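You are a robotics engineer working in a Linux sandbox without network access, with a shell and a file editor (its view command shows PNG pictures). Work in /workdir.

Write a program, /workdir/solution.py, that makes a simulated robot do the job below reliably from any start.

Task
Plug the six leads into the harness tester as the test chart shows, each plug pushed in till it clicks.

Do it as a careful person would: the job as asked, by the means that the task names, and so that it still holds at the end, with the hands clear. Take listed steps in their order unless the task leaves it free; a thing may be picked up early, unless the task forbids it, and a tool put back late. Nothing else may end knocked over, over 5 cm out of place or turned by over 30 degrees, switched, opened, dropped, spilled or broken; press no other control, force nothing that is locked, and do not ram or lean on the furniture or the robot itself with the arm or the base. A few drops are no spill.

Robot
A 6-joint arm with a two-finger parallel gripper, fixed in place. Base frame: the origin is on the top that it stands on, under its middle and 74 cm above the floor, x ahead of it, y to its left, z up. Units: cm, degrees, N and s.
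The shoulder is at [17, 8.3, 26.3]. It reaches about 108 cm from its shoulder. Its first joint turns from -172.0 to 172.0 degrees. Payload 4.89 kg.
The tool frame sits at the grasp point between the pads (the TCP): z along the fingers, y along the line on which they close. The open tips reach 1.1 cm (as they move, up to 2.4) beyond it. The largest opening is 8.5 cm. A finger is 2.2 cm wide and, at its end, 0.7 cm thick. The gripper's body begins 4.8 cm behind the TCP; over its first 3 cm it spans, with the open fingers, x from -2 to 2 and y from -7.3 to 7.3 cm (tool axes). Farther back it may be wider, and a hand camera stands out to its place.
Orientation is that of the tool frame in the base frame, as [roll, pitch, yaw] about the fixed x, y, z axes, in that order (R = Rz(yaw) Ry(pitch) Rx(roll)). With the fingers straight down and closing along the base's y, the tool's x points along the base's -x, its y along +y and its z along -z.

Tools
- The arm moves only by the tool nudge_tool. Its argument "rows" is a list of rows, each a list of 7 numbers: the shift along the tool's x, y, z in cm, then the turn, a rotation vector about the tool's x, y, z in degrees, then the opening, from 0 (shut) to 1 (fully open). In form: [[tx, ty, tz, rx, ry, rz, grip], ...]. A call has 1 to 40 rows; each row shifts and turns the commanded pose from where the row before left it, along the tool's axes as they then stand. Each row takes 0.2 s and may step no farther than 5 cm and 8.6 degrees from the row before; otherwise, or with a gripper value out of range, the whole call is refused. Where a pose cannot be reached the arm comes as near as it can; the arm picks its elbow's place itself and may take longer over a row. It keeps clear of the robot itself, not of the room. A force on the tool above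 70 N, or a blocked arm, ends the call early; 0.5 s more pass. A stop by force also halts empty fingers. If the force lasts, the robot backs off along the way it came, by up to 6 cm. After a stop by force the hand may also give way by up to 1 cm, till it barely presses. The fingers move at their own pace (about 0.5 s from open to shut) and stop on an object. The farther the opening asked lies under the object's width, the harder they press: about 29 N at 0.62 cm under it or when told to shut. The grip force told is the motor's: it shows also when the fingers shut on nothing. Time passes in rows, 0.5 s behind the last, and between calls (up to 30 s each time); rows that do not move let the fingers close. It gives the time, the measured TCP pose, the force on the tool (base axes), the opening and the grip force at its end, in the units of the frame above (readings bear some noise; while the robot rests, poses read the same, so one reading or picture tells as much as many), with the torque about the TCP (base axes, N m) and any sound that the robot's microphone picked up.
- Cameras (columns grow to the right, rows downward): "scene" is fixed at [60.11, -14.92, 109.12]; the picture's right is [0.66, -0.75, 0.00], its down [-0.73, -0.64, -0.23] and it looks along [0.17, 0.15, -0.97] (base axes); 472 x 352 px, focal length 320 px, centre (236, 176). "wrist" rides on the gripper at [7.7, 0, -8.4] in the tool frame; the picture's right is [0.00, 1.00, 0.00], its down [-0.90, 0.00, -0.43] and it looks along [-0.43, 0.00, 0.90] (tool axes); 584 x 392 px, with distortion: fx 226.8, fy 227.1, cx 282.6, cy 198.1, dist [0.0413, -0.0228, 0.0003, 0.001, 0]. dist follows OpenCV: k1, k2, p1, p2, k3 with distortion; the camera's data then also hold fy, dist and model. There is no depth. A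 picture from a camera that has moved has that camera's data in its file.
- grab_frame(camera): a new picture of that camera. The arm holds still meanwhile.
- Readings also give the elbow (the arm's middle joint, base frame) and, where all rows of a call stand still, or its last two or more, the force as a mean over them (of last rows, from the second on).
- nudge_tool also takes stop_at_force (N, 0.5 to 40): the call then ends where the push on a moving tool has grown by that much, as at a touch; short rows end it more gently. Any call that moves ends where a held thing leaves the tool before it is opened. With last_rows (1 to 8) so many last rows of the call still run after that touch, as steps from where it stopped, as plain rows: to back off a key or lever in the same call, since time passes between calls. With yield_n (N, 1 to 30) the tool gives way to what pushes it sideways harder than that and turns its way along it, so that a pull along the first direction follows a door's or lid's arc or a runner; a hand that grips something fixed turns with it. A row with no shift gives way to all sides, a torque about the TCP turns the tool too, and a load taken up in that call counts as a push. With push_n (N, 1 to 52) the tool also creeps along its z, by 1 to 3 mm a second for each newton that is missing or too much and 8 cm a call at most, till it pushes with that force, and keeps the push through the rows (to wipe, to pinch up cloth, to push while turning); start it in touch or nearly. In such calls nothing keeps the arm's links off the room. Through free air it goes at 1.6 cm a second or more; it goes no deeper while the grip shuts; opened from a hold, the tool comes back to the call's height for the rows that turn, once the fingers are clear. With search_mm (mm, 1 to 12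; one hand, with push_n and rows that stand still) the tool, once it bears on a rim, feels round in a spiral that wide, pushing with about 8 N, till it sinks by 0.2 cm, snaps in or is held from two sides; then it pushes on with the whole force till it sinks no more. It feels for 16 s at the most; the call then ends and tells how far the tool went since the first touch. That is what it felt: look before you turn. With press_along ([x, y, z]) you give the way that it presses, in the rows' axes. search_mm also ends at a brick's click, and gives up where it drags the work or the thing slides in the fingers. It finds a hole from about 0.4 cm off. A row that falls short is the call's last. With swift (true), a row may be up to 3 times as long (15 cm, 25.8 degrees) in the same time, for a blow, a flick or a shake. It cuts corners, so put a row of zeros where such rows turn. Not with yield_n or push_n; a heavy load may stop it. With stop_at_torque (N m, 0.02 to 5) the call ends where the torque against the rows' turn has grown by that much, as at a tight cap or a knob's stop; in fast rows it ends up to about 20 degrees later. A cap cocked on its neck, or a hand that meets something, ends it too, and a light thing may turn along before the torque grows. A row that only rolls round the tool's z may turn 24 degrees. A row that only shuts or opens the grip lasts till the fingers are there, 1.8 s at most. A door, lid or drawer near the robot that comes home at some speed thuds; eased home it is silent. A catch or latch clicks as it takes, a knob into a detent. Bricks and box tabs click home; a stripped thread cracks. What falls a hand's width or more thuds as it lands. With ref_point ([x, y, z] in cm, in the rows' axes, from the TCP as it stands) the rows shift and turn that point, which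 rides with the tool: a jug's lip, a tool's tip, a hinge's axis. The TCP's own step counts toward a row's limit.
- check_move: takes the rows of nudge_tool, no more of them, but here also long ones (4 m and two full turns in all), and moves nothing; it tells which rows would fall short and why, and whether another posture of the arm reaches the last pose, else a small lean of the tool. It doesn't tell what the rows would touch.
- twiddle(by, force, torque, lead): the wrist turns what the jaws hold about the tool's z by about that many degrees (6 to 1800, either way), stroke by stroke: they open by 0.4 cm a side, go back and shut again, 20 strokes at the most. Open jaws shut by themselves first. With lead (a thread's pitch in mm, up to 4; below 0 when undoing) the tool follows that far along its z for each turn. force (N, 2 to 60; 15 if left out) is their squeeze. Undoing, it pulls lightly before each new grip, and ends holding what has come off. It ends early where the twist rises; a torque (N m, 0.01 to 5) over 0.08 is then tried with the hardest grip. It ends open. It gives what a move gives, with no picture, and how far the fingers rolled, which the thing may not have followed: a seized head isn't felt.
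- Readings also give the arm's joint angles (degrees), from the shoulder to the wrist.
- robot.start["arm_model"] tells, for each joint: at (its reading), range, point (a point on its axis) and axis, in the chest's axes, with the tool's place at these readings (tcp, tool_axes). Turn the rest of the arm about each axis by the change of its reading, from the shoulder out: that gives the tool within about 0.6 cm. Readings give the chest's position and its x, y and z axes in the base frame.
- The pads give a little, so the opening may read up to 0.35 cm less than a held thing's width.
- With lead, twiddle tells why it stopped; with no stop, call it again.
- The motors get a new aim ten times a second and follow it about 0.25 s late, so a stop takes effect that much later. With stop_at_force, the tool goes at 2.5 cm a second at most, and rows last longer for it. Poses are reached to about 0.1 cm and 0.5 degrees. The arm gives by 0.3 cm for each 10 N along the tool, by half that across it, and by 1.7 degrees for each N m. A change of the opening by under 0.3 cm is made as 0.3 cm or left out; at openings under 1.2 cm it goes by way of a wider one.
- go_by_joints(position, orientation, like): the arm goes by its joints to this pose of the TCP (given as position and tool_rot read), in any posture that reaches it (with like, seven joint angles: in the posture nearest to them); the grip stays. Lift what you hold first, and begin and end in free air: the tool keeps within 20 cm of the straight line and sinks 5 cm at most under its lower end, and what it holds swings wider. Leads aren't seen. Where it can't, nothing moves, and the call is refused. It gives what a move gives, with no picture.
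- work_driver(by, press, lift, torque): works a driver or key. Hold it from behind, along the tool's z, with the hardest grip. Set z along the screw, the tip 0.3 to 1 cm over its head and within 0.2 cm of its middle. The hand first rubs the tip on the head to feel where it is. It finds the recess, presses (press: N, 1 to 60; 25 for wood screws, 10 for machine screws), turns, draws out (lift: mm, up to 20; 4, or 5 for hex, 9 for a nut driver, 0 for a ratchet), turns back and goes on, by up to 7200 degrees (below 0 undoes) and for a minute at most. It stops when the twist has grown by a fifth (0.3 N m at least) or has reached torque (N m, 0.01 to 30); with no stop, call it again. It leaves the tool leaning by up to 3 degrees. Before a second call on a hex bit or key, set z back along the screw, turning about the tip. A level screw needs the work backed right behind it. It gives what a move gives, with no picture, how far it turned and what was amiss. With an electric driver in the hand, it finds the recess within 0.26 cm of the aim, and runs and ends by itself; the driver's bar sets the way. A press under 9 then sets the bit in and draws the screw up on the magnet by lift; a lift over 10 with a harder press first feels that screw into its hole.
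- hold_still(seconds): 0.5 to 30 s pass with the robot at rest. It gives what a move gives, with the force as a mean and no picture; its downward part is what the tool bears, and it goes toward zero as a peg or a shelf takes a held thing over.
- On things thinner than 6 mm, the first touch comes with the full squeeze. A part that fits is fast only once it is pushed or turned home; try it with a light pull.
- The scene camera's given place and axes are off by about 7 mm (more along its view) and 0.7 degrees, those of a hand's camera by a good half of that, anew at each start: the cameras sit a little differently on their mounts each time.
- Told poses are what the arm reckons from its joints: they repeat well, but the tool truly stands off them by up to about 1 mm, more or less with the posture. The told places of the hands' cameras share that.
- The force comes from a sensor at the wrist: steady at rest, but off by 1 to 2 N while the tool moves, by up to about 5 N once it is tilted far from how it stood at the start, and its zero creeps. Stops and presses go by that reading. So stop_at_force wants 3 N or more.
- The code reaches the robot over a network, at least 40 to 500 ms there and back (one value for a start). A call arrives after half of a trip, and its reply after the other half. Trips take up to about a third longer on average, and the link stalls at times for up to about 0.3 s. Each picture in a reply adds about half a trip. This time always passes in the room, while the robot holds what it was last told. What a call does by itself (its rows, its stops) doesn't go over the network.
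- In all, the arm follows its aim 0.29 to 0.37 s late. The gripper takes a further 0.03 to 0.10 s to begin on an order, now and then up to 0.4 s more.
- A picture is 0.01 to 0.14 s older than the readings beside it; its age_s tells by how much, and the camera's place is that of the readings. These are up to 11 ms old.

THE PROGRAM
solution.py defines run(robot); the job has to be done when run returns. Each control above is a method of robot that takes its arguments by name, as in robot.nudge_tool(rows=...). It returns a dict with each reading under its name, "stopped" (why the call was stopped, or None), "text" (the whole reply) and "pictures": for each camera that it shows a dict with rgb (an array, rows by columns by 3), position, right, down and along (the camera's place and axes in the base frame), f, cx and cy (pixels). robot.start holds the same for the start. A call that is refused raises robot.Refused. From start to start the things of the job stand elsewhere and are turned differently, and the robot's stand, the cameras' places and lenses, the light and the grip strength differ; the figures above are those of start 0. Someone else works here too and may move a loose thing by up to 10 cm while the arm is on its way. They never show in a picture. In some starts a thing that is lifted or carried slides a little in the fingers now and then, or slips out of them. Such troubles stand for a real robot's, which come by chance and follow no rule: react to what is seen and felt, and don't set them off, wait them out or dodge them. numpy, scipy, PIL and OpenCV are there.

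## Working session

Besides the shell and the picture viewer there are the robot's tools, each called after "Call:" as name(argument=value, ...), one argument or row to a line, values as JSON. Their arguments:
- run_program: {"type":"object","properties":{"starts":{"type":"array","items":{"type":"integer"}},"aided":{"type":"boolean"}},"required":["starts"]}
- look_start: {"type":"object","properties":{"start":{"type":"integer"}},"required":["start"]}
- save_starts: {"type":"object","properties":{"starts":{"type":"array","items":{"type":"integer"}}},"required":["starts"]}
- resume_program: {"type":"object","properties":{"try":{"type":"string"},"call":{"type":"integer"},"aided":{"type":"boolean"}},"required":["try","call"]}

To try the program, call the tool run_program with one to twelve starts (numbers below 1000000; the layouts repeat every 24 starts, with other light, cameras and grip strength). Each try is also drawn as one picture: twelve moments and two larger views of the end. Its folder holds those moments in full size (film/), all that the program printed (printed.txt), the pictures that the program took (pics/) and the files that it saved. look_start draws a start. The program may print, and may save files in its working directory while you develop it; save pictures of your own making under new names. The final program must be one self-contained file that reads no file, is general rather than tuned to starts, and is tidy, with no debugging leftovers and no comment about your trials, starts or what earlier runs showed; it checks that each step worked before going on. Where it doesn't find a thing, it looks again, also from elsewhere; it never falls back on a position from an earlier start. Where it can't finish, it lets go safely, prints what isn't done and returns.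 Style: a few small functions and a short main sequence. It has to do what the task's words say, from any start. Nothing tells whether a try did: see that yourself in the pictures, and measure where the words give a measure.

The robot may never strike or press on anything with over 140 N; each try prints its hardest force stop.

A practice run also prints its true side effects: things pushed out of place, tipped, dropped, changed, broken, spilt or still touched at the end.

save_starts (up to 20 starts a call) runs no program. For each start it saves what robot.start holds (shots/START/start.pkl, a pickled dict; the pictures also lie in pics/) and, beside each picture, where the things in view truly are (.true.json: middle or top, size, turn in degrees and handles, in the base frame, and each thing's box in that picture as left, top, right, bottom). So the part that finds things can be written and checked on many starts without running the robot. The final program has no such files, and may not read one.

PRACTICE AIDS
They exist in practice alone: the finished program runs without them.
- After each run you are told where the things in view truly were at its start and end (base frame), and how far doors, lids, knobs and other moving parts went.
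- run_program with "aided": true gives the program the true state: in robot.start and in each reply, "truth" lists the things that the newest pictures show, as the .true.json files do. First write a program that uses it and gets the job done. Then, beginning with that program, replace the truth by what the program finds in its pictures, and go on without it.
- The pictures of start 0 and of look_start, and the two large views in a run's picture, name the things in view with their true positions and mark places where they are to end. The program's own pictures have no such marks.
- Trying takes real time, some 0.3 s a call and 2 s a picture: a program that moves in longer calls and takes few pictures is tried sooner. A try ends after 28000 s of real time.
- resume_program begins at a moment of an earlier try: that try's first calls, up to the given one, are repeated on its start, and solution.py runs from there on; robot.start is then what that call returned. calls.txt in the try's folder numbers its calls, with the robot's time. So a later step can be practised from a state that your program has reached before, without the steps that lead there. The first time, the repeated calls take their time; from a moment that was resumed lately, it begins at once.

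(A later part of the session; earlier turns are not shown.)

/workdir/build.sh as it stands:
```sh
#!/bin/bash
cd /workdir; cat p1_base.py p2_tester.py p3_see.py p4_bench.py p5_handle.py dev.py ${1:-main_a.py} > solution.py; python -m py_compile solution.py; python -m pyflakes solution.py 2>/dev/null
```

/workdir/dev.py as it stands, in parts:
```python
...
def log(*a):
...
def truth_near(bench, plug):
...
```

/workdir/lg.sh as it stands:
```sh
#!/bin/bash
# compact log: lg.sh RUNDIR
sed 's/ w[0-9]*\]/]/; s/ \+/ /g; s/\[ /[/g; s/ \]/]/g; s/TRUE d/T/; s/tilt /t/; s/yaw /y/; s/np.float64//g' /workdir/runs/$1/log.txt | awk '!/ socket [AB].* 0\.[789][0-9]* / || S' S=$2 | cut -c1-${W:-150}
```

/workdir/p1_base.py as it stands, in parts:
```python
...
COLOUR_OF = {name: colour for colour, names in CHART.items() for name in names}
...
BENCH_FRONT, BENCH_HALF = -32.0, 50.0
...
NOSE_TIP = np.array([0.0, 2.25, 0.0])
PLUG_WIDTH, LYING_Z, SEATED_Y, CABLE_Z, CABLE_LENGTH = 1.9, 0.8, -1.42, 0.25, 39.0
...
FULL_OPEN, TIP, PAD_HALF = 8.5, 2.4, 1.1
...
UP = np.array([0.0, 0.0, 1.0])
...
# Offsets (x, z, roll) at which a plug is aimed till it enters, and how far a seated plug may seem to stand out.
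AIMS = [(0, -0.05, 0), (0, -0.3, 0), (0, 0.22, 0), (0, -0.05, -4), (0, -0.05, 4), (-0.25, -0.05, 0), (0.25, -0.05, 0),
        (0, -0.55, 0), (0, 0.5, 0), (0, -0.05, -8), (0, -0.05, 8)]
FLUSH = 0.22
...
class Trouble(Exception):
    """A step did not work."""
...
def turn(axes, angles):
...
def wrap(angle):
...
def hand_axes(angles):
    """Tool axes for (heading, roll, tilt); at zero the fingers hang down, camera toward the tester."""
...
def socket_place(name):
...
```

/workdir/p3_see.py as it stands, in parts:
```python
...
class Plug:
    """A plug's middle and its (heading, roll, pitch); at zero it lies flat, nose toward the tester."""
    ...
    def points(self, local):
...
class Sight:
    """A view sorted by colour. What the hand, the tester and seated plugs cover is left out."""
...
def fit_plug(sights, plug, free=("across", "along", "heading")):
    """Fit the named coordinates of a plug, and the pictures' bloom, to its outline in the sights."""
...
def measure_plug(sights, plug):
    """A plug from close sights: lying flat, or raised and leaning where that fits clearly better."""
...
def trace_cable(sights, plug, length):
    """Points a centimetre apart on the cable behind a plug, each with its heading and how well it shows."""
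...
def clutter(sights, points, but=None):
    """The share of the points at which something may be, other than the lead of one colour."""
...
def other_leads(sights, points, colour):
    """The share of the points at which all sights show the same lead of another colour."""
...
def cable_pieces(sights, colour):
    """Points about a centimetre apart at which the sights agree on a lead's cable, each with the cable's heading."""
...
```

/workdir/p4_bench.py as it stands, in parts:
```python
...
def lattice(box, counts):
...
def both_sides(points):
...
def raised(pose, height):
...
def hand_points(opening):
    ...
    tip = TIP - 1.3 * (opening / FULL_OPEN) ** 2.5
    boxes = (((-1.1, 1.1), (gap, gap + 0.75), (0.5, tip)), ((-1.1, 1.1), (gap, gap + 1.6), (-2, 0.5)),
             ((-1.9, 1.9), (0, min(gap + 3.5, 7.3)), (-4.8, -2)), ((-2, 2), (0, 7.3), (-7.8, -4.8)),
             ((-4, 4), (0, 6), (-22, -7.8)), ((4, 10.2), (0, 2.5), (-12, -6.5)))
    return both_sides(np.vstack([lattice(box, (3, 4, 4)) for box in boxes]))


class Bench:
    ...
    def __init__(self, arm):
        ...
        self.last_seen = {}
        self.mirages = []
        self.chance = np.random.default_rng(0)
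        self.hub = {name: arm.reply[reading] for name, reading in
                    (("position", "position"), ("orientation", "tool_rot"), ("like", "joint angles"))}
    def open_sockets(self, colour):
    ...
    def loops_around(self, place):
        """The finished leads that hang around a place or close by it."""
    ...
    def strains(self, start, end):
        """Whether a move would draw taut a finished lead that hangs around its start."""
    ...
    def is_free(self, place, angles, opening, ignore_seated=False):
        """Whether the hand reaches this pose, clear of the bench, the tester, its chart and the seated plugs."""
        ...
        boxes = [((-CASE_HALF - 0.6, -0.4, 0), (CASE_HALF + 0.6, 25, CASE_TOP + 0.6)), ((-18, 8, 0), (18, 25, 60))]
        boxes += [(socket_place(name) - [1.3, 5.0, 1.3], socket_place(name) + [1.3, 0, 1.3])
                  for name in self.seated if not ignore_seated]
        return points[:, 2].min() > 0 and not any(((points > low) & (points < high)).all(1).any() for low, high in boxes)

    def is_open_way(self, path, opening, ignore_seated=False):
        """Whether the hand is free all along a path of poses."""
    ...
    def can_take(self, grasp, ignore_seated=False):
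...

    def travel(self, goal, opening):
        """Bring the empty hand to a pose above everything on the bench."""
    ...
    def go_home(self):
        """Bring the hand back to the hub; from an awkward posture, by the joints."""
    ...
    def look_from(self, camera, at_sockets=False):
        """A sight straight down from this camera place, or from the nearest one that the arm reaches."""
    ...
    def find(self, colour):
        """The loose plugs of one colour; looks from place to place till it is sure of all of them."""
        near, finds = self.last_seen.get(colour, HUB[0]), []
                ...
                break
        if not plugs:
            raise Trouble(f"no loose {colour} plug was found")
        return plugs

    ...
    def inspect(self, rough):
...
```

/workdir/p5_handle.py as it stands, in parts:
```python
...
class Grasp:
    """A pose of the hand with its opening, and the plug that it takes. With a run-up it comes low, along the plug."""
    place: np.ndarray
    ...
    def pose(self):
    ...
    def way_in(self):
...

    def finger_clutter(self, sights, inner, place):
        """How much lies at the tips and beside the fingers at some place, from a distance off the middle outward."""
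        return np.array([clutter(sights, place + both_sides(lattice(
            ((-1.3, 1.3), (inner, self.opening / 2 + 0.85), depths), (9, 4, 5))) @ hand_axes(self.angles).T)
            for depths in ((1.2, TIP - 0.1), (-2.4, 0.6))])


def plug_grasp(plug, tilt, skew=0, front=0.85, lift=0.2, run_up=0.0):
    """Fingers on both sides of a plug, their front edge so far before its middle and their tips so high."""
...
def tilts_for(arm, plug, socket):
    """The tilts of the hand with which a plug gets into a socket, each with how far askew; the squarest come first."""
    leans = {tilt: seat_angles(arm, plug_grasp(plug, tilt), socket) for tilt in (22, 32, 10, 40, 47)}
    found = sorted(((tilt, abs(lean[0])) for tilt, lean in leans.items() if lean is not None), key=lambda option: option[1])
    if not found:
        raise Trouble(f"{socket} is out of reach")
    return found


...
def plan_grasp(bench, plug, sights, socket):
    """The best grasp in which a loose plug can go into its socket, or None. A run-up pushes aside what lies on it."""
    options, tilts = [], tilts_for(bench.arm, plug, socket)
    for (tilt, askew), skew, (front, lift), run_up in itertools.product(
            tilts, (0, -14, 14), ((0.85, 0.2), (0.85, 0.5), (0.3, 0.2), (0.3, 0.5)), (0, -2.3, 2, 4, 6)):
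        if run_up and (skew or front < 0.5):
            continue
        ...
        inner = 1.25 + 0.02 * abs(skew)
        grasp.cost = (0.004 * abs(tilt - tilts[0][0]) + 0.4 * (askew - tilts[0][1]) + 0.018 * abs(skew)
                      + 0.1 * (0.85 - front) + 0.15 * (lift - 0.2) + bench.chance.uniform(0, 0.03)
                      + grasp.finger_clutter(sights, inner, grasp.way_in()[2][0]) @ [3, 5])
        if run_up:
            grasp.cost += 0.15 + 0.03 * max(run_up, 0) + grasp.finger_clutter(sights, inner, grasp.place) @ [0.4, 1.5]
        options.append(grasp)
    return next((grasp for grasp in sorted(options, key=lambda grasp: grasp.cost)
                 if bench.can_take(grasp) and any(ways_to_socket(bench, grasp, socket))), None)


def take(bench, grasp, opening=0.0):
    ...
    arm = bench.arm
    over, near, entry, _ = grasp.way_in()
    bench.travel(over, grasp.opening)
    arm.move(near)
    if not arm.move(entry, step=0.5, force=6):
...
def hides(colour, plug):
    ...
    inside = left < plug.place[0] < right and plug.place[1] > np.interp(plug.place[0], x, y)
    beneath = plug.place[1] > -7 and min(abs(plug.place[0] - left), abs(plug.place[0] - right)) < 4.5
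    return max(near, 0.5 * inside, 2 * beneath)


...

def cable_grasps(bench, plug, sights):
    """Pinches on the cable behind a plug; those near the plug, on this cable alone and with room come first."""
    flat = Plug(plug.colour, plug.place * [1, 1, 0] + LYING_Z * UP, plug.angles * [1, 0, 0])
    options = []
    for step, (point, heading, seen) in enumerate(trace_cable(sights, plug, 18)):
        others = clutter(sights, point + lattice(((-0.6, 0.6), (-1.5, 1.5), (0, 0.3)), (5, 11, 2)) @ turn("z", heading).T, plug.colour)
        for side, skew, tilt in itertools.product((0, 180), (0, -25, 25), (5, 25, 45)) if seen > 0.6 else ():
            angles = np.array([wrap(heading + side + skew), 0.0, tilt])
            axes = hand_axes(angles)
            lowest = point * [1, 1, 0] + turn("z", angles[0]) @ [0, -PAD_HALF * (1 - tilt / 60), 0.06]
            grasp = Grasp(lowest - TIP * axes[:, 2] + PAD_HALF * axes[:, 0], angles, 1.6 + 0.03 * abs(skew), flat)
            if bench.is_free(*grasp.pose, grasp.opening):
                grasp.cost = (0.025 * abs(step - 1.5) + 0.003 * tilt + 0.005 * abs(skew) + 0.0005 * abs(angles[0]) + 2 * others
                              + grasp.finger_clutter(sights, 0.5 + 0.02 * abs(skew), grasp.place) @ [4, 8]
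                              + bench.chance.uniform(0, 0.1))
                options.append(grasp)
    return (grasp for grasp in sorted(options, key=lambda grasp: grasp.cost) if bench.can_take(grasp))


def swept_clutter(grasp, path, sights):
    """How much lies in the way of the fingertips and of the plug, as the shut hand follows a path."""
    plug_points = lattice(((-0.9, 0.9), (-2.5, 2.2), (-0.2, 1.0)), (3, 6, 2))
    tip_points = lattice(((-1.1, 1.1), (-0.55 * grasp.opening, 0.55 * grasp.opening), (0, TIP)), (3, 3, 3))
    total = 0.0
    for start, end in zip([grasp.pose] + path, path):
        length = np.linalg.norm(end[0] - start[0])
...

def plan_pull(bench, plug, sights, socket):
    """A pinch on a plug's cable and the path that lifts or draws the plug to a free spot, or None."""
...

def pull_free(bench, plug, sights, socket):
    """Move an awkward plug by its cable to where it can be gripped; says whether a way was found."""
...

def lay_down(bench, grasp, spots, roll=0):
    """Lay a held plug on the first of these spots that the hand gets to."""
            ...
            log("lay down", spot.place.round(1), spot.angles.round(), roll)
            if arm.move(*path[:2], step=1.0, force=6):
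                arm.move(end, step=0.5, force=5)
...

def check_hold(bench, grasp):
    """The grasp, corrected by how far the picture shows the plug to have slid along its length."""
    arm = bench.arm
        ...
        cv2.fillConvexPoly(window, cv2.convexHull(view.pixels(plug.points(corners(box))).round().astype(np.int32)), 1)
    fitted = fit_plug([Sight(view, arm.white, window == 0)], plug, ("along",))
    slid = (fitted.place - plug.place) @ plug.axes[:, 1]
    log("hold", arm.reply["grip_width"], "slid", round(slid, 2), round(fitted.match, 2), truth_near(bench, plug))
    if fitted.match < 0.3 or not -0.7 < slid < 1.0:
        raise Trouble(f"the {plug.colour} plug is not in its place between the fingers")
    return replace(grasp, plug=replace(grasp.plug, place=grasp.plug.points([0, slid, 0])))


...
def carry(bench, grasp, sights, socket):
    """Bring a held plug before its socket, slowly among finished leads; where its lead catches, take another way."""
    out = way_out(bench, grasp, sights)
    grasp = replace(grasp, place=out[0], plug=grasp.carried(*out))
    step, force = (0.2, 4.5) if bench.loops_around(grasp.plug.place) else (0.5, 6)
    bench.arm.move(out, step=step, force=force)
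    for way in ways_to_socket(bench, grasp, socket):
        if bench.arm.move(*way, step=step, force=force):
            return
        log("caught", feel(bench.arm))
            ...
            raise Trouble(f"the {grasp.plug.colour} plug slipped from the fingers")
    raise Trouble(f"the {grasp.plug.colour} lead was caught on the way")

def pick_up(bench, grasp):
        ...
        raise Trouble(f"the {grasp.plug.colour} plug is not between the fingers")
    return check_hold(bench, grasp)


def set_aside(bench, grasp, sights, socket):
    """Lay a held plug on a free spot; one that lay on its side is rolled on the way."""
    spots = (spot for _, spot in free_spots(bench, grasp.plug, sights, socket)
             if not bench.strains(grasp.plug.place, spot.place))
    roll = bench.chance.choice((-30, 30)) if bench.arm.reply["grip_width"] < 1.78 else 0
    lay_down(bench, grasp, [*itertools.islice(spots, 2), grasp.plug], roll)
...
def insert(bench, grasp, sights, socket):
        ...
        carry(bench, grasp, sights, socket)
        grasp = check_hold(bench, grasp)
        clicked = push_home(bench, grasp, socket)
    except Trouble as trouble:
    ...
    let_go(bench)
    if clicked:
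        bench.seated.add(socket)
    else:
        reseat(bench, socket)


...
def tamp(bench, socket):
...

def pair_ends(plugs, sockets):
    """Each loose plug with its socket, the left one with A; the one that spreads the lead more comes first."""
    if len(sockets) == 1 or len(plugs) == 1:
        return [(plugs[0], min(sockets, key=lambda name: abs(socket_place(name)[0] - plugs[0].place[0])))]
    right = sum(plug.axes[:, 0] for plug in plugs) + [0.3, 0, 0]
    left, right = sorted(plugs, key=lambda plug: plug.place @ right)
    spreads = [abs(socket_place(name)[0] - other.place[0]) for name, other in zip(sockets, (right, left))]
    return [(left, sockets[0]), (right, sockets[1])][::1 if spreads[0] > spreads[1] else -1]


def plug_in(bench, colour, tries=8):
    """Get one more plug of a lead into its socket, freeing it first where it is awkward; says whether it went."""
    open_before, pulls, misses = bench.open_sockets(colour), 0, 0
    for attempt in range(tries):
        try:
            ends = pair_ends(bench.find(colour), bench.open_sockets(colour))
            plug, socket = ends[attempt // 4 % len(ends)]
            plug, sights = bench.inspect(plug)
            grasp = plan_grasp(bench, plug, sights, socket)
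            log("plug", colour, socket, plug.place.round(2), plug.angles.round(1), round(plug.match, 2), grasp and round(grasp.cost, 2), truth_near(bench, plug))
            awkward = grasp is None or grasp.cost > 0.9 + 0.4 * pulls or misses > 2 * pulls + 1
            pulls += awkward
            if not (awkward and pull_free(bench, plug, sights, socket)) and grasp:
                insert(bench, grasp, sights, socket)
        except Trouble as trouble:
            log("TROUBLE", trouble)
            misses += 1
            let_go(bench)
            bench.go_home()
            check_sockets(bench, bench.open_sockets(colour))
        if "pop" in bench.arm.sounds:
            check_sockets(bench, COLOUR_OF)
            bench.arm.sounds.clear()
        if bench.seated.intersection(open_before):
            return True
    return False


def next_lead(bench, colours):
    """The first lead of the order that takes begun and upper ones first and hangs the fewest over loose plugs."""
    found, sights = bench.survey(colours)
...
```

```bash
cd /workdir && python - <<'EOF'
import re
def sub(path, old, new, n=1):
    s=open(path).read()
    assert s.count(old)==n, (path, old[:60], s.count(old))
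    open(path,'w').write(s.replace(old,new))

# ---- base
sub('p1_base.py','''AIMS = [(0, -0.05, 0), (0, -0.3, 0), (0, 0.22, 0), (0, -0.05, -4), (0, -0.05, 4), (-0.25, -0.05, 0), (0.25, -0.05, 0),
        (0, -0.55, 0), (0, 0.5, 0), (0, -0.05, -8), (0, -0.05, 8)]''',
'''AIMS = [(0, -0.05, 0), (0, -0.3, 0), (-0.18, -0.05, 0), (0.18, -0.05, 0), (0, 0.22, 0), (0, -0.05, -4), (0, -0.05, 4),
        (0, -0.55, 0), (0, 0.5, 0), (0, -0.05, -8), (0, -0.05, 8)]''')

# ---- bench
sub('p4_bench.py','''    boxes = (((-1.1, 1.1), (gap, gap + 0.75), (0.5, tip)), ((-1.1, 1.1), (gap, gap + 1.6), (-2, 0.5)),
             ((-1.9, 1.9), (0, min(gap + 3.5, 7.3)), (-4.8, -2)), ((-2, 2), (0, 7.3), (-7.8, -4.8)),
''','''    boxes = (((-1.1, 1.1), (gap, gap + 0.75), (0.5, tip)), ((-1.1, 1.1), (gap, gap + 1.3), (-2.7, 0.5)),
             ((-1.9, 1.9), (0, min(gap + 3.2, 7.3)), (-4.8, -2.7)), ((-2, 2), (0, min(gap + 4.8, 7.3)), (-7.8, -4.8)),
''')
sub('p4_bench.py','''        boxes += [(socket_place(name) - [1.3, 5.0, 1.3], socket_place(name) + [1.3, 0, 1.3])
                  for name in self.seated if not ignore_seated]
''','''        boxes += [(socket_place(name) - [half, length, half], socket_place(name) + [half, 0, half])
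                  for name in self.seated for half, length in ((1.15, 2.8), (0.55, 5.0)) if not ignore_seated]
''')
sub('p4_bench.py','''        self.mirages = []
''','''        self.mirages = []
        self.entries = []
''')
sub('p4_bench.py','''    def travel(self, goal, opening):''','''    def times_tried(self, grasp):
        """How often the fingers have already come down as they would for this grasp."""
        place, angles = grasp.way_in()[2]
        return sum(np.linalg.norm(place - old[0]) < 0.6 and abs(angles - old[1]).max() < 6 for old in self.entries)

    def travel(self, goal, opening):''')
sub('p4_bench.py','''        """The loose plugs of one colour; looks from place to place till it is sure of all of them."""''',
'''        """The loose plugs of one colour; looks from place to place till it is sure of all of them or has been to all."""''')
sub('p4_bench.py','''        if not plugs:
            raise Trouble(f"no loose {colour} plug was found")
''','')

# ---- handle
P='p5_handle.py'
sub(P,'''    def finger_clutter(self, sights, inner, place):
        """How much lies at the tips and beside the fingers at some place, from a distance off the middle outward."""
        return np.array([clutter(sights, place + both_sides(lattice(
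            ((-1.3, 1.3), (inner, self.opening / 2 + 0.85), depths), (9, 4, 5))) @ hand_axes(self.angles).T)
            for depths in ((1.2, TIP - 0.1), (-2.4, 0.6))])
''','''    def finger_clutter(self, sights, inner, place):
        """How much lies at the tips, beside the fingers (from some way off the middle) and between them, at a place."""
        axes, sides = hand_axes(self.angles).T, (inner, self.opening / 2 + 0.85)
        outside = [both_sides(lattice(((-1.3, 1.3), sides, depths), (9, 4, 5))) for depths in ((1.2, TIP - 0.1), (-2.4, 0.6))]
        between = lattice(((-1.3, 1.0), (-0.36 * self.opening, 0.36 * self.opening), (-2.4, 1.0)), (8, 9, 9))
        return np.array([*(clutter(sights, place + points @ axes) for points in outside),
                         other_leads(sights, place + between @ axes, self.plug.colour)])
''')
sub(P,'''    """The tilts of the hand with which a plug gets into a socket, each with how far askew; the squarest come first."""
    leans = {tilt: seat_angles(arm, plug_grasp(plug, tilt), socket) for tilt in (22, 32, 10, 40, 47)}
    found = sorted(((tilt, abs(lean[0])) for tilt, lean in leans.items() if lean is not None), key=lambda option: option[1])
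    if not found:
        raise Trouble(f"{socket} is out of reach")
    return found
''','''    """Tilts of the hand, each with its cost: nothing for that which gets a plug squarest into a socket, which is first."""
    leans = {tilt: seat_angles(arm, plug_grasp(plug, tilt), socket) for tilt in (22, 32, 10, 40, 47)}
    askew = {tilt: abs(lean[0]) for tilt, lean in leans.items() if lean is not None}
    if not askew:
        raise Trouble(f"{socket} is out of reach")
    best = min(askew, key=askew.get)
    costs = {tilt: 0.004 * abs(tilt - best) + (0.4 * (askew[tilt] - askew[best]) if tilt in askew else 0.55) for tilt in leans}
    return sorted(costs.items(), key=lambda option: option[1])
''')
sub(P,'''    """The best grasp in which a loose plug can go into its socket, or None. A run-up pushes aside what lies on it."""
    options, tilts = [], tilts_for(bench.arm, plug, socket)
    for (tilt, askew), skew, (front, lift), run_up in itertools.product(
            tilts, (0, -14, 14), ((0.85, 0.2), (0.85, 0.5), (0.3, 0.2), (0.3, 0.5)), (0, -2.3, 2, 4, 6)):
''','''    """The best grasp of a loose plug, or None. One that does not reach the socket serves to lay the plug elsewhere."""
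    options, holds = [], ((0.85, 0.2), (0.85, 0.5), (0.3, 0.2), (0.3, 0.5))
    for (tilt, cost), skew, (front, lift), run_up in itertools.product(
            tilts_for(bench.arm, plug, socket), (0, -14, 14), holds, (0, -2.3, 2, 4, 6)):
''')
sub(P,'''        grasp.cost = (0.004 * abs(tilt - tilts[0][0]) + 0.4 * (askew - tilts[0][1]) + 0.018 * abs(skew)
                      + 0.1 * (0.85 - front) + 0.15 * (lift - 0.2) + bench.chance.uniform(0, 0.03)
                      + grasp.finger_clutter(sights, inner, grasp.way_in()[2][0]) @ [3, 5])
        if run_up:
            grasp.cost += 0.15 + 0.03 * max(run_up, 0) + grasp.finger_clutter(sights, inner, grasp.place) @ [0.4, 1.5]
        options.append(grasp)
    return next((grasp for grasp in sorted(options, key=lambda grasp: grasp.cost)
                 if bench.can_take(grasp) and any(ways_to_socket(bench, grasp, socket))), None)
''','''        grasp.cost = (cost + 0.018 * abs(skew) + 0.1 * (0.85 - front) + 0.15 * (lift - 0.2) + 0.3 * bench.times_tried(grasp)
                      + grasp.finger_clutter(sights, inner, grasp.way_in()[2][0]) @ [3, 5, 25])
        if run_up:
            grasp.cost += 0.15 + 0.03 * max(run_up, 0) + grasp.finger_clutter(sights, inner, grasp.place) @ [0.4, 1.5, 0]
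        options.append(grasp)
    return next((grasp for grasp in sorted(options, key=lambda grasp: grasp.cost) if bench.can_take(grasp)
                 and (seat_angles(bench.arm, grasp, socket) is None or any(ways_to_socket(bench, grasp, socket)))), None)
''')
sub(P,'''    """A pose of the hand with its opening, and the plug that it takes. With a run-up it comes low, along the plug."""''',
'''    """A pose of the hand, its opening and the plug that it takes. A run-up along the plug clears what lies on it."""''')
sub(P,'''    over, near, entry, _ = grasp.way_in()
''','''    over, near, entry, _ = grasp.way_in()
    bench.entries.append(entry)
''')
sub(P,'''    beneath = plug.place[1] > -7 and min(abs(plug.place[0] - left), abs(plug.place[0] - right)) < 4.5
    return max(near, 0.5 * inside, 2 * beneath)
''','''    beneath = np.clip([2 - abs(plug.place[0] - x[[0, -1]]).min() / 2.7, 2.25 + plug.place[1] / 4], 0, 1).prod()
    return max(near, 0.5 * inside, 3 * beneath)
''')
s=open(P).read()
a=s.index('def cable_grasps'); b=s.index('def swept_clutter')
s=s[:a]+'''def cable_grasps(bench, plug, sights):
    """Pinches on a plug's cable; those close behind the plug, on this cable alone and with room come first."""
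    flat = Plug(plug.colour, plug.place * [1, 1, 0] + LYING_Z * UP, plug.angles * [1, 0, 0])
    pieces = [(0.025 * abs(step - 1.5), point, heading)
              for step, (point, heading, seen) in enumerate(trace_cable(sights, plug, 18)) if seen > 0.6]
    pieces += [(0.3 + 0.025 * np.linalg.norm(point - plug.place), point, heading)
               for point, heading in cable_pieces(sights, plug.colour) if 3.5 < np.linalg.norm(point - plug.place) < 20]
    options = []
    for cost, point, heading in pieces:
        around = lattice(((-0.6, 0.6), (-1.5, 1.5), (0, 0.3)), (5, 11, 2)) @ turn("z", heading).T
        cost += 2 * clutter(sights, point + around, plug.colour)
        for side, skew, tilt in itertools.product((0, 180), (0, -25, 25), (5, 25, 45)):
            angles = np.array([wrap(heading + side + skew), 0.0, tilt])
            axes = hand_axes(angles)
            lowest = point + turn("z", angles[0]) @ [0, -PAD_HALF * (1 - tilt / 60), max(0.06 - point[2], -1.3)]
            grasp = Grasp(lowest - TIP * axes[:, 2] + PAD_HALF * axes[:, 0], angles, 1.6 + 0.03 * abs(skew), flat)
            if bench.is_free(*grasp.pose, grasp.opening):
                grasp.cost = (cost + 0.003 * tilt + 0.005 * abs(skew) + 0.0005 * abs(angles[0]) + 0.3 * bench.times_tried(grasp)
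                              + grasp.finger_clutter(sights, 0.5 + 0.02 * abs(skew), grasp.place) @ [4, 8, 15]
                              + bench.chance.uniform(0, 0.1))
                options.append(grasp)
    return (grasp for grasp in sorted(options, key=lambda grasp: grasp.cost) if bench.can_take(grasp))


'''+s[b:]
a=s.index('def plan_pull'); b=s.index('def pull_free')
s=s[:a]+'''def pull_paths(bench, grasp, plug, spot):
    """Paths, with their costs, that bring a plug to a spot: a near pinch lifts or steers it, a far one only draws it."""
    rod, move = (grasp.place - plug.place) * [1, 1, 0], (spot.place - plug.place) * [1, 1, 0]
    drawn = move @ rod / np.linalg.norm(rod)
    if np.linalg.norm(rod) < 8:
        end = grasp.carrying(spot.points(NOSE_TIP), spot.angles)
        costs = {0.7: 0.1 * max(-drawn, 0), 4.0: 2.0 * bench.strains(plug.place, spot.place)}
    else:
        end = grasp.place + move, grasp.angles
        costs = {0.7: 0.1 * (np.linalg.norm(move) - drawn) + 0.05 * max(8 - drawn, 0)}
    for lift, cost in costs.items() if end[0][1] > BENCH_FRONT + 1 else ():
        yield cost + bench.strains(grasp.place, end[0]), [raised(grasp.pose, lift), raised(end, lift), raised(end, 0.3)]


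def plan_pull(bench, plug, sights, socket):
    """A pinch on a plug's cable, the path that brings the plug to a free spot, and that spot; or None."""
    spots = list(itertools.islice(free_spots(bench, plug, sights, socket), 40))
    options = [(grasp.cost + spot_cost + path_cost + 0.6 * swept_clutter(grasp, path[:2], sights), grasp, path, spot)
               for grasp in itertools.islice(cable_grasps(bench, plug, sights), 6) for spot_cost, spot in spots
               for path_cost, path in pull_paths(bench, grasp, plug, spot)]
    for cost, grasp, path, spot in sorted(options, key=lambda option: option[0]):
        if bench.is_open_way(path, grasp.opening):
            log("pull", plug.colour, round(cost, 2), round(grasp.cost, 2), grasp.place.round(1), grasp.angles.round(), "lift", round(path[0][0][2] - grasp.place[2], 1), "to", spot.place.round(1), spot.angles.round())
            return grasp, path, spot
    return None


'''+s[b:]
open(P,'w').write(s)

sub(P,'''            if arm.move(*path[:2], step=1.0, force=6):''','''            if arm.move(*path[:2], **pace(bench, spot.place)):''')
sub(P,'''def lay_down(bench''','''def pace(bench, place):
    """The step and the force limit for carrying a plug to or from a place: gentler among finished leads."""
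    return {"step": 0.2, "force": 4.5} if bench.loops_around(place) else {"step": 0.5, "force": 6}


def lay_down(bench''')
sub(P,'''    """Bring a held plug before its socket, slowly among finished leads; where its lead catches, take another way."""''',
'''    """Bring a held plug before its socket; where its lead catches, take another way."""''')
sub(P,'''    step, force = (0.2, 4.5) if bench.loops_around(grasp.plug.place) else (0.5, 6)
    bench.arm.move(out, step=step, force=force)
    for way in ways_to_socket(bench, grasp, socket):
        if bench.arm.move(*way, step=step, force=force):
''','''    bench.arm.move(out, **pace(bench, grasp.plug.place))
    for way in ways_to_socket(bench, grasp, socket):
        if bench.arm.move(*way, **pace(bench, grasp.plug.place)):
''')
sub(P,'''    raise Trouble(f"the {grasp.plug.colour} lead was caught on the way")''','''    raise Trouble(f"the {grasp.plug.colour} plug did not get to {socket}")''')
sub(P,'''def check_hold(bench, grasp):
    """The grasp, corrected by how far the picture shows the plug to have slid along its length."""''',
'''def check_hold(bench, grasp, play):
    """The grasp, corrected by how far the picture shows the plug to have slid, within some play, and turned."""''')
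sub(P,'''    fitted = fit_plug([Sight(view, arm.white, window == 0)], plug, ("along",))
    slid = (fitted.place - plug.place) @ plug.axes[:, 1]
    log("hold", arm.reply["grip_width"], "slid", round(slid, 2), round(fitted.match, 2), truth_near(bench, plug))
    if fitted.match < 0.3 or not -0.7 < slid < 1.0:
        raise Trouble(f"the {plug.colour} plug is not in its place between the fingers")
    return replace(grasp, plug=replace(grasp.plug, place=grasp.plug.points([0, slid, 0])))
''','''    fitted = fit_plug([Sight(view, arm.white, window == 0)], plug)
    slid, turned = (fitted.place - plug.place) @ plug.axes[:, 1], wrap(fitted.angles[0] - plug.angles[0])
    log("hold", arm.reply["grip_width"], "slid", round(slid, 2), "turned", round(turned, 1), round(fitted.match, 2), round(plug.angles[0]), truth_near(bench, plug))
    if fitted.match < 0.3 or abs(slid) > play or abs(turned) > 15:
        raise Trouble(f"the {plug.colour} plug is not in its place between the fingers")
    place = grasp.plug.points([-0.45 * np.radians(turned), slid, 0])
    return replace(grasp, plug=Plug(plug.colour, place, grasp.plug.angles + [turned, 0, 0]))
''')
sub(P,'''    return check_hold(bench, grasp)
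''','''    return check_hold(bench, grasp, 0.5)
''')
sub(P,'''        grasp = check_hold(bench, grasp)
''','''        grasp = check_hold(bench, grasp, 0.8)
''')
sub(P,'''    spots = (spot for _, spot in free_spots(bench, grasp.plug, sights, socket)
             if not bench.strains(grasp.plug.place, spot.place))
''','''    spots = (spot for _, spot in free_spots(bench, grasp.plug, sights, socket))
''')
sub(P,'''    if clicked:
        bench.seated.add(socket)
    else:
        reseat(bench, socket)
''','''    if not clicked:
        return reseat(bench, socket)
    bench.seated.add(socket)
    if abs(grasp.carried(*bench.arm.pose()).angles[0]) > 2:
        tamp(bench, socket)
''')
s=open(P).read()
a=s.index('def pair_ends'); b=s.index('def next_lead')
s=s[:a]+'''def pair_ends(plugs, sockets):
    """Loose plugs with their sockets, the left one with A. First comes the one that spreads the lead more."""
    if len(sockets) == 1 or len(plugs) == 1:
        return [(plugs[0], min(sockets, key=lambda name: abs(socket_place(name)[0] - plugs[0].place[0])))]
    right = sum(plug.axes[:, 0] for plug in plugs) + [0.3, 0, 0]
    left, right = sorted(plugs, key=lambda plug: plug.place @ right)
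    spreads = [np.linalg.norm(socket_place(name) - other.place) for name, other in zip(sockets, (right, left))]
    ends = [(left, sockets[0]), (right, sockets[1])][::1 if spreads[0] > spreads[1] else -1]
    return ends if min(spreads) > 9 else ends[:1]


def fetch_unseen(bench, colour):
    """Draw out by its cable a plug that shows nowhere on the bench, as if it lay beneath its socket."""
    socket = bench.chance.choice(bench.open_sockets(colour))
    plug = Plug(colour, np.array([socket_place(socket)[0], -3.0, LYING_Z]), np.zeros(3))
    if not pull_free(bench, plug, [bench.look_from(plug.place + [side, -4, 22]) for side in (-6, 6)], socket):
        raise Trouble(f"no loose {colour} plug was found")


def plug_in(bench, colour, tries=8):
    """Get one more plug of a lead into its socket, freeing it first where it is awkward; says whether it went."""
    open_before, pulls, misses = bench.open_sockets(colour), 0, 0
    for attempt in range(tries):
        try:
            plugs = bench.find(colour)
            if not plugs:
                fetch_unseen(bench, colour)
                continue
            ends = pair_ends(plugs, bench.open_sockets(colour))
            plug, socket = ends[attempt // 4 % len(ends)]
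            plug, sights = bench.inspect(plug)
            grasp = plan_grasp(bench, plug, sights, socket)
            log("plug", colour, socket, plug.place.round(2), plug.angles.round(1), round(plug.match, 2), grasp and round(grasp.cost, 2), truth_near(bench, plug))
            awkward = grasp is None or grasp.cost > 0.9 + 0.4 * pulls or misses > 2 * pulls + 1
            pulls += awkward
            if not (awkward and pull_free(bench, plug, sights, socket)) and grasp:
                insert(bench, grasp, sights, socket)
        except Trouble as trouble:
            log("TROUBLE", trouble)
            misses += 1
            let_go(bench)
            bench.go_home()
            check_sockets(bench, bench.open_sockets(colour))
        if "pop" in bench.arm.sounds:
            check_sockets(bench, COLOUR_OF)
            bench.arm.sounds.clear()
        if bench.seated.intersection(open_before):
            return True
    return False


'''+s[b:]
open(P,'w').write(s)
EOF
./build.sh; ls runs | tail -15; W=118 ./sm.sh 030_start8 | sed 's/ T\[.*//' | head -70
```

```text
027_start3
028_start1
029_start5
030_start0
030_start1
030_start10
030_start11
030_start2
030_start3
030_start4
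030_start5
030_start6
030_start7
030_start8
030_start9
== 030_start8
.B6 .A5 c93 -0.1 c95 -0.09 c97 -0.03 c99 -0.07 c101 0.08 .A1 c122 -0. c124 -0.03 c126 -0.04 c128 0.11 c130 -0.01 .B2 [c146 f39 t307] plug black A6 [9.17 -5.14 5.36] [-50.8 0. 18.1] 0.69 None
[c156 f44 t320] plug black A6 [9.12 -5.12 5.44] [-50.4 0. 19.6] 0.69 None
[c166 f49 t332] plug black A6 [9.11 -5.11 5.4] [-50.1 0. 19.5] 0.69 None
[c176 f54 t345] plug black A6 [9.13 -5.11 5.39] [-50.7 0. 19.6] 0.69 None
.B3 [c207 f64 t413] plug black A6 [9.52 -4.97 4.33] [-50.5 21.3 2.3] 0.67 None
[c223 f72 t434] TROUBLE the black plug is no longer there
[c234 f77 t447] plug black A6 [9.51 -4.96 4.36] [-50.5 17.9 2.3] 0.66 None
[c248 f84 t467] plug black A6 [9.52 -4.97 4.32] [-50.9 20.6 1.3] 0.66 None
[c262 f91 t484] plug black A6 [9.55 -4.97 4.33] [-50.6 20.5 1.8] 0.68 None
[c276 f98 t505] plug black A6 [9.55 -4.94 4.31] [-50.5 19.4 1.6] 0.7 None
[c286 f103 t519] plug black A6 [9.52 -4.97 4.39] [-50.8 0. 2.4] 0.64 None
[c300 f110 t541] plug black A6 [9.53 -4.97 4.35] [-50.5 21.3 1.2] 0.69 None
.A3 .B4 .B5 .A4 [c408 f144 t775] plug blue B1 [-33.3 5.06 0.8] [17. 0. 0.] 0.89 None
[c412 f146 t780] pull blue 0.7 0.3 [-29.5 -7.2 2.7] [13. 0. 25.] lift 0.7 to [-25.8 -10.9 0.8] [7. 0. 0.]
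[c416 f146 t789] pinch 0.28
.B1 .A2 [c496 f175 t932] TROUBLE the black plug is no longer there
[c507 f180 t946] plug black A6 [9.52 -4.96 4.29] [-50.6 21.1 1.7] 0.68 None
[c525 f189 t971] plug black A6 [9.53 -4.95 4.22] [-51.2 18.9 1.5] 0.71 None
[c529 f191 t977] pull black 0.9 0.37 [2.3 -18.4 2.7] [13. 0. 25.] lift 0.7 to [15. -19.8 0.8] [-98. 0. 0.]
[c533 f191 t985] pinch 0.32
[c534 f191 t989] pull stopped p[0.33 -23.55 3.36] a[-33.3 -0.1 25.4] F[3. 1.4 -1.4]
[c562 f203 t1034] plug black A6 [6.13 -4.44 0.8] [-2. 0. 0.] 0.57 0.24
[c569 f204 t1043] ['heard: pop']
.A6 [c616 f225 t1127] TROUBLE no loose red plug was found
[c641 f237 t1163] TROUBLE no loose red plug was found
[c666 f249 t1199] TROUBLE no loose red plug was found
[c691 f261 t1235] TROUBLE no loose red plug was found
[c716 f273 t1272] TROUBLE no loose red plug was found
[c741 f285 t1308] TROUBLE no loose red plug was found
[c766 f297 t1344] TROUBLE no loose red plug was found
[c791 f309 t1378] TROUBLE no loose red plug was found
[c836 f331 t1437] TROUBLE no loose red plug was found
[c861 f343 t1474] TROUBLE no loose red plug was found
[c886 f355 t1508] TROUBLE no loose red plug was found
[c911 f367 t1545] TROUBLE no loose red plug was found
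[c936 f379 t1581] TROUBLE no loose red plug was found
[c961 f391 t1617] TROUBLE no loose red plug was found
[c986 f403 t1653] TROUBLE no loose red plug was found
[c1011 f415 t1689] TROUBLE no loose red plug was found
[c1019 f418 t1699] CAPPED ['B2']
```

```bash
cd /workdir && cat > tmp/t2.py <<'EOF'
exec(open('/workdir/tmp/t1.py').read())
import time
arm,b=setup('030_start8',8)
for frames in ((38,39,40,41),(63,64,65,66),(188,189,190,191)):
    S=[sight(b,'030_start8',n) for n in frames]
    plug=measure_plug(S[:2],Plug('black',np.array([9.5,-5,4.3]),np.array([-50.,0,0])))
    t=time.time(); g=plan_grasp(b,plug,S[:2],'A6'); print(plug, g and (g.cost,g.angles), time.time()-t)
    t=time.time(); p=plan_pull(b,plug,S,'A6'); print(time.time()-t)
EOF
python tmp/t2.py; cat vg.py | head -30; W=118 ./lg.sh 030_start8 1 | sed -n '/c562/,/c641/p' | cut -c1-120
```

```text
Plug(colour='black', place=array([ 9.16727722, -5.1401737 ,  5.3681427 ]), angles=array([-50.52839645,   0.        ,  18.21751337]), match=np.float64(0.693785067857382)) (np.float64(0.9539497952220888), array([-36.52839645,   0.        ,  65.21751337])) 0.7408006191253662
pull black 1.35 0.76 [  1.1 -16.4   2.5] [-12.   0.   5.] lift 0.7 to [  4.3 -18.9   0.8] [-79.   0.   0.]
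5.496311902999878
Plug(colour='black', place=array([ 9.52174298, -4.97312063,  4.32627308]), angles=array([-50.69606881,  21.63256839,   2.21750618]), match=np.float64(0.6645291895954348)) (np.float64(1.664934976021259), array([-36.69606881,  21.63256839,  42.21750618])) 0.6673343181610107
pull black 1.97 0.45 [11.2 -9.2  4.9] [-12.   0.   5.] lift 0.7 to [  9.7 -21.    0.8] [-92.   0.   0.]
9.764176845550537
Plug(colour='black', place=array([ 9.52853368, -4.94785961,  4.23175144]), angles=array([-51.08441804,  18.88553448,   1.65779886]), match=np.float64(0.7030608753152585)) (np.float64(1.6346082905038601), array([-37.08441804,  18.88553448,  41.65779886])) 0.7878916263580322
pull black 1.5 0.43 [  2.5 -18.9   2.5] [17.  0.  5.] lift 0.7 to [  6.5 -17.1   0.8] [-79.   0.   0.]
6.166931629180908
import sys,cv2,numpy as np
from vf import load
ims=[]
for a in sys.argv[1:]:
    r,ns=a.split(':')
    for n in ns.split(','):
        z=n.endswith('z'); im=load('runs/'+r,n.rstrip('z'))['pic']['rgb'][...,::-1].copy()
        if z: im=cv2.resize(im[130:326,140:432],(584,392),interpolation=cv2.INTER_CUBIC)
        im=cv2.resize(im,(584,392))[:330]; cv2.putText(im,r+':'+n,(5,20),0,.6,(255,0,255),2); ims.append(im)
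k=2 if len(ims)<=4 else 3
while len(ims)%k: ims.append(ims[0]*0)
cv2.imwrite('tmp/a.png',np.vstack([np.hstack(ims[i:i+k]) for i in range(0,len(ims),k)]))
[c562 f203 t1034] plug black A6 [6.13 -4.44 0.8] [-2. 0. 0.] 0.57 0.24 
[c566 f203 t1042] grasp [-2. 0. 40.] 2.75 run-up 0 0.24 1.92
[c567 f204 t1042] hold 1.92 slid -0.01 0.59 T[0.06 -0.09 -0.11] y-4 t90 z [0.0, 1.6]
[c567 f204 t1042] out [(0.19, 0, 0), (0.19, 0, 0)]
[c569 f204 t1043] ['heard: pop']
[c572 f205 t1064] hold 1.92 slid -0.01 0.49 
[c574 f205 t1071] push A6 (0, 0, 0) [-0.16 0.85 0.04] 1.88 ['snap'] True [-0. 0. 0.]
[c580 f207 t1078] socket A1 0.02 T[-0.06 -0.04 -0.05] y-0 t90 z [3.8, 5.4]
[c580 f207 t1078] socket A2 0.02 T[-0.16 -0.05 -0.05] y-0 t90 z [3.8, 5.4]
[c582 f208 t1080] socket A3 0.05 T[-0.12 -0.06 -0.05] y-0 t90 z [3.8, 5.4]
[c582 f208 t1080] socket A4 0.08 T[-0.08 -0.06 -0.05] y1 t90 z [3.8, 5.4]
[c584 f209 t1081] socket A5 0.05 T[-0.03 -0.07 -0.05] y1 t90 z [3.8, 5.4]
[c584 f209 t1081] socket A6 -0.04 
[c586 f210 t1082] socket B1 0.02 T[-0.13 -0.02 -0.05] y-0 t90 z [3.8, 5.4]
[c586 f210 t1082] socket B2 None T[-8.5 0.49 -2.25] y-0 t24 z [-0.2, 4.9]
[c588 f211 t1084] socket B3 0.02 T[-0.26 -0.1 -0.05] y-4 t90 z [3.8, 5.4]
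[c588 f211 t1084] socket B4 0.05 T[-0.15 -0.04 -0.05] y-0 t90 z [3.8, 5.4]
[c590 f212 t1086] socket B5 0.05 T[-0.1 -0.04 -0.05] y-0 t90 z [3.8, 5.4]
[c590 f212 t1086] socket B6 0.02 T[-0.2 -0.05 -0.05] y-1 t90 z [3.8, 5.4]
[c596 f215 t1094] {'red': ([],)}
[c596 f215 t1094] LEAD red
[c616 f225 t1127] TROUBLE no loose red plug was found
[c621 f227 t1134] socket B2 None T[-8.5 0.49 -2.25] y-0 t24 z [-0.2, 4.9]
[c641 f237 t1163] TROUBLE no loose red plug was found
```

```bash
cd /workdir && sed -i 's/^CAP = .*/CAP = 2000/' dev.py && ./build.sh
```

```text
(no output)
```

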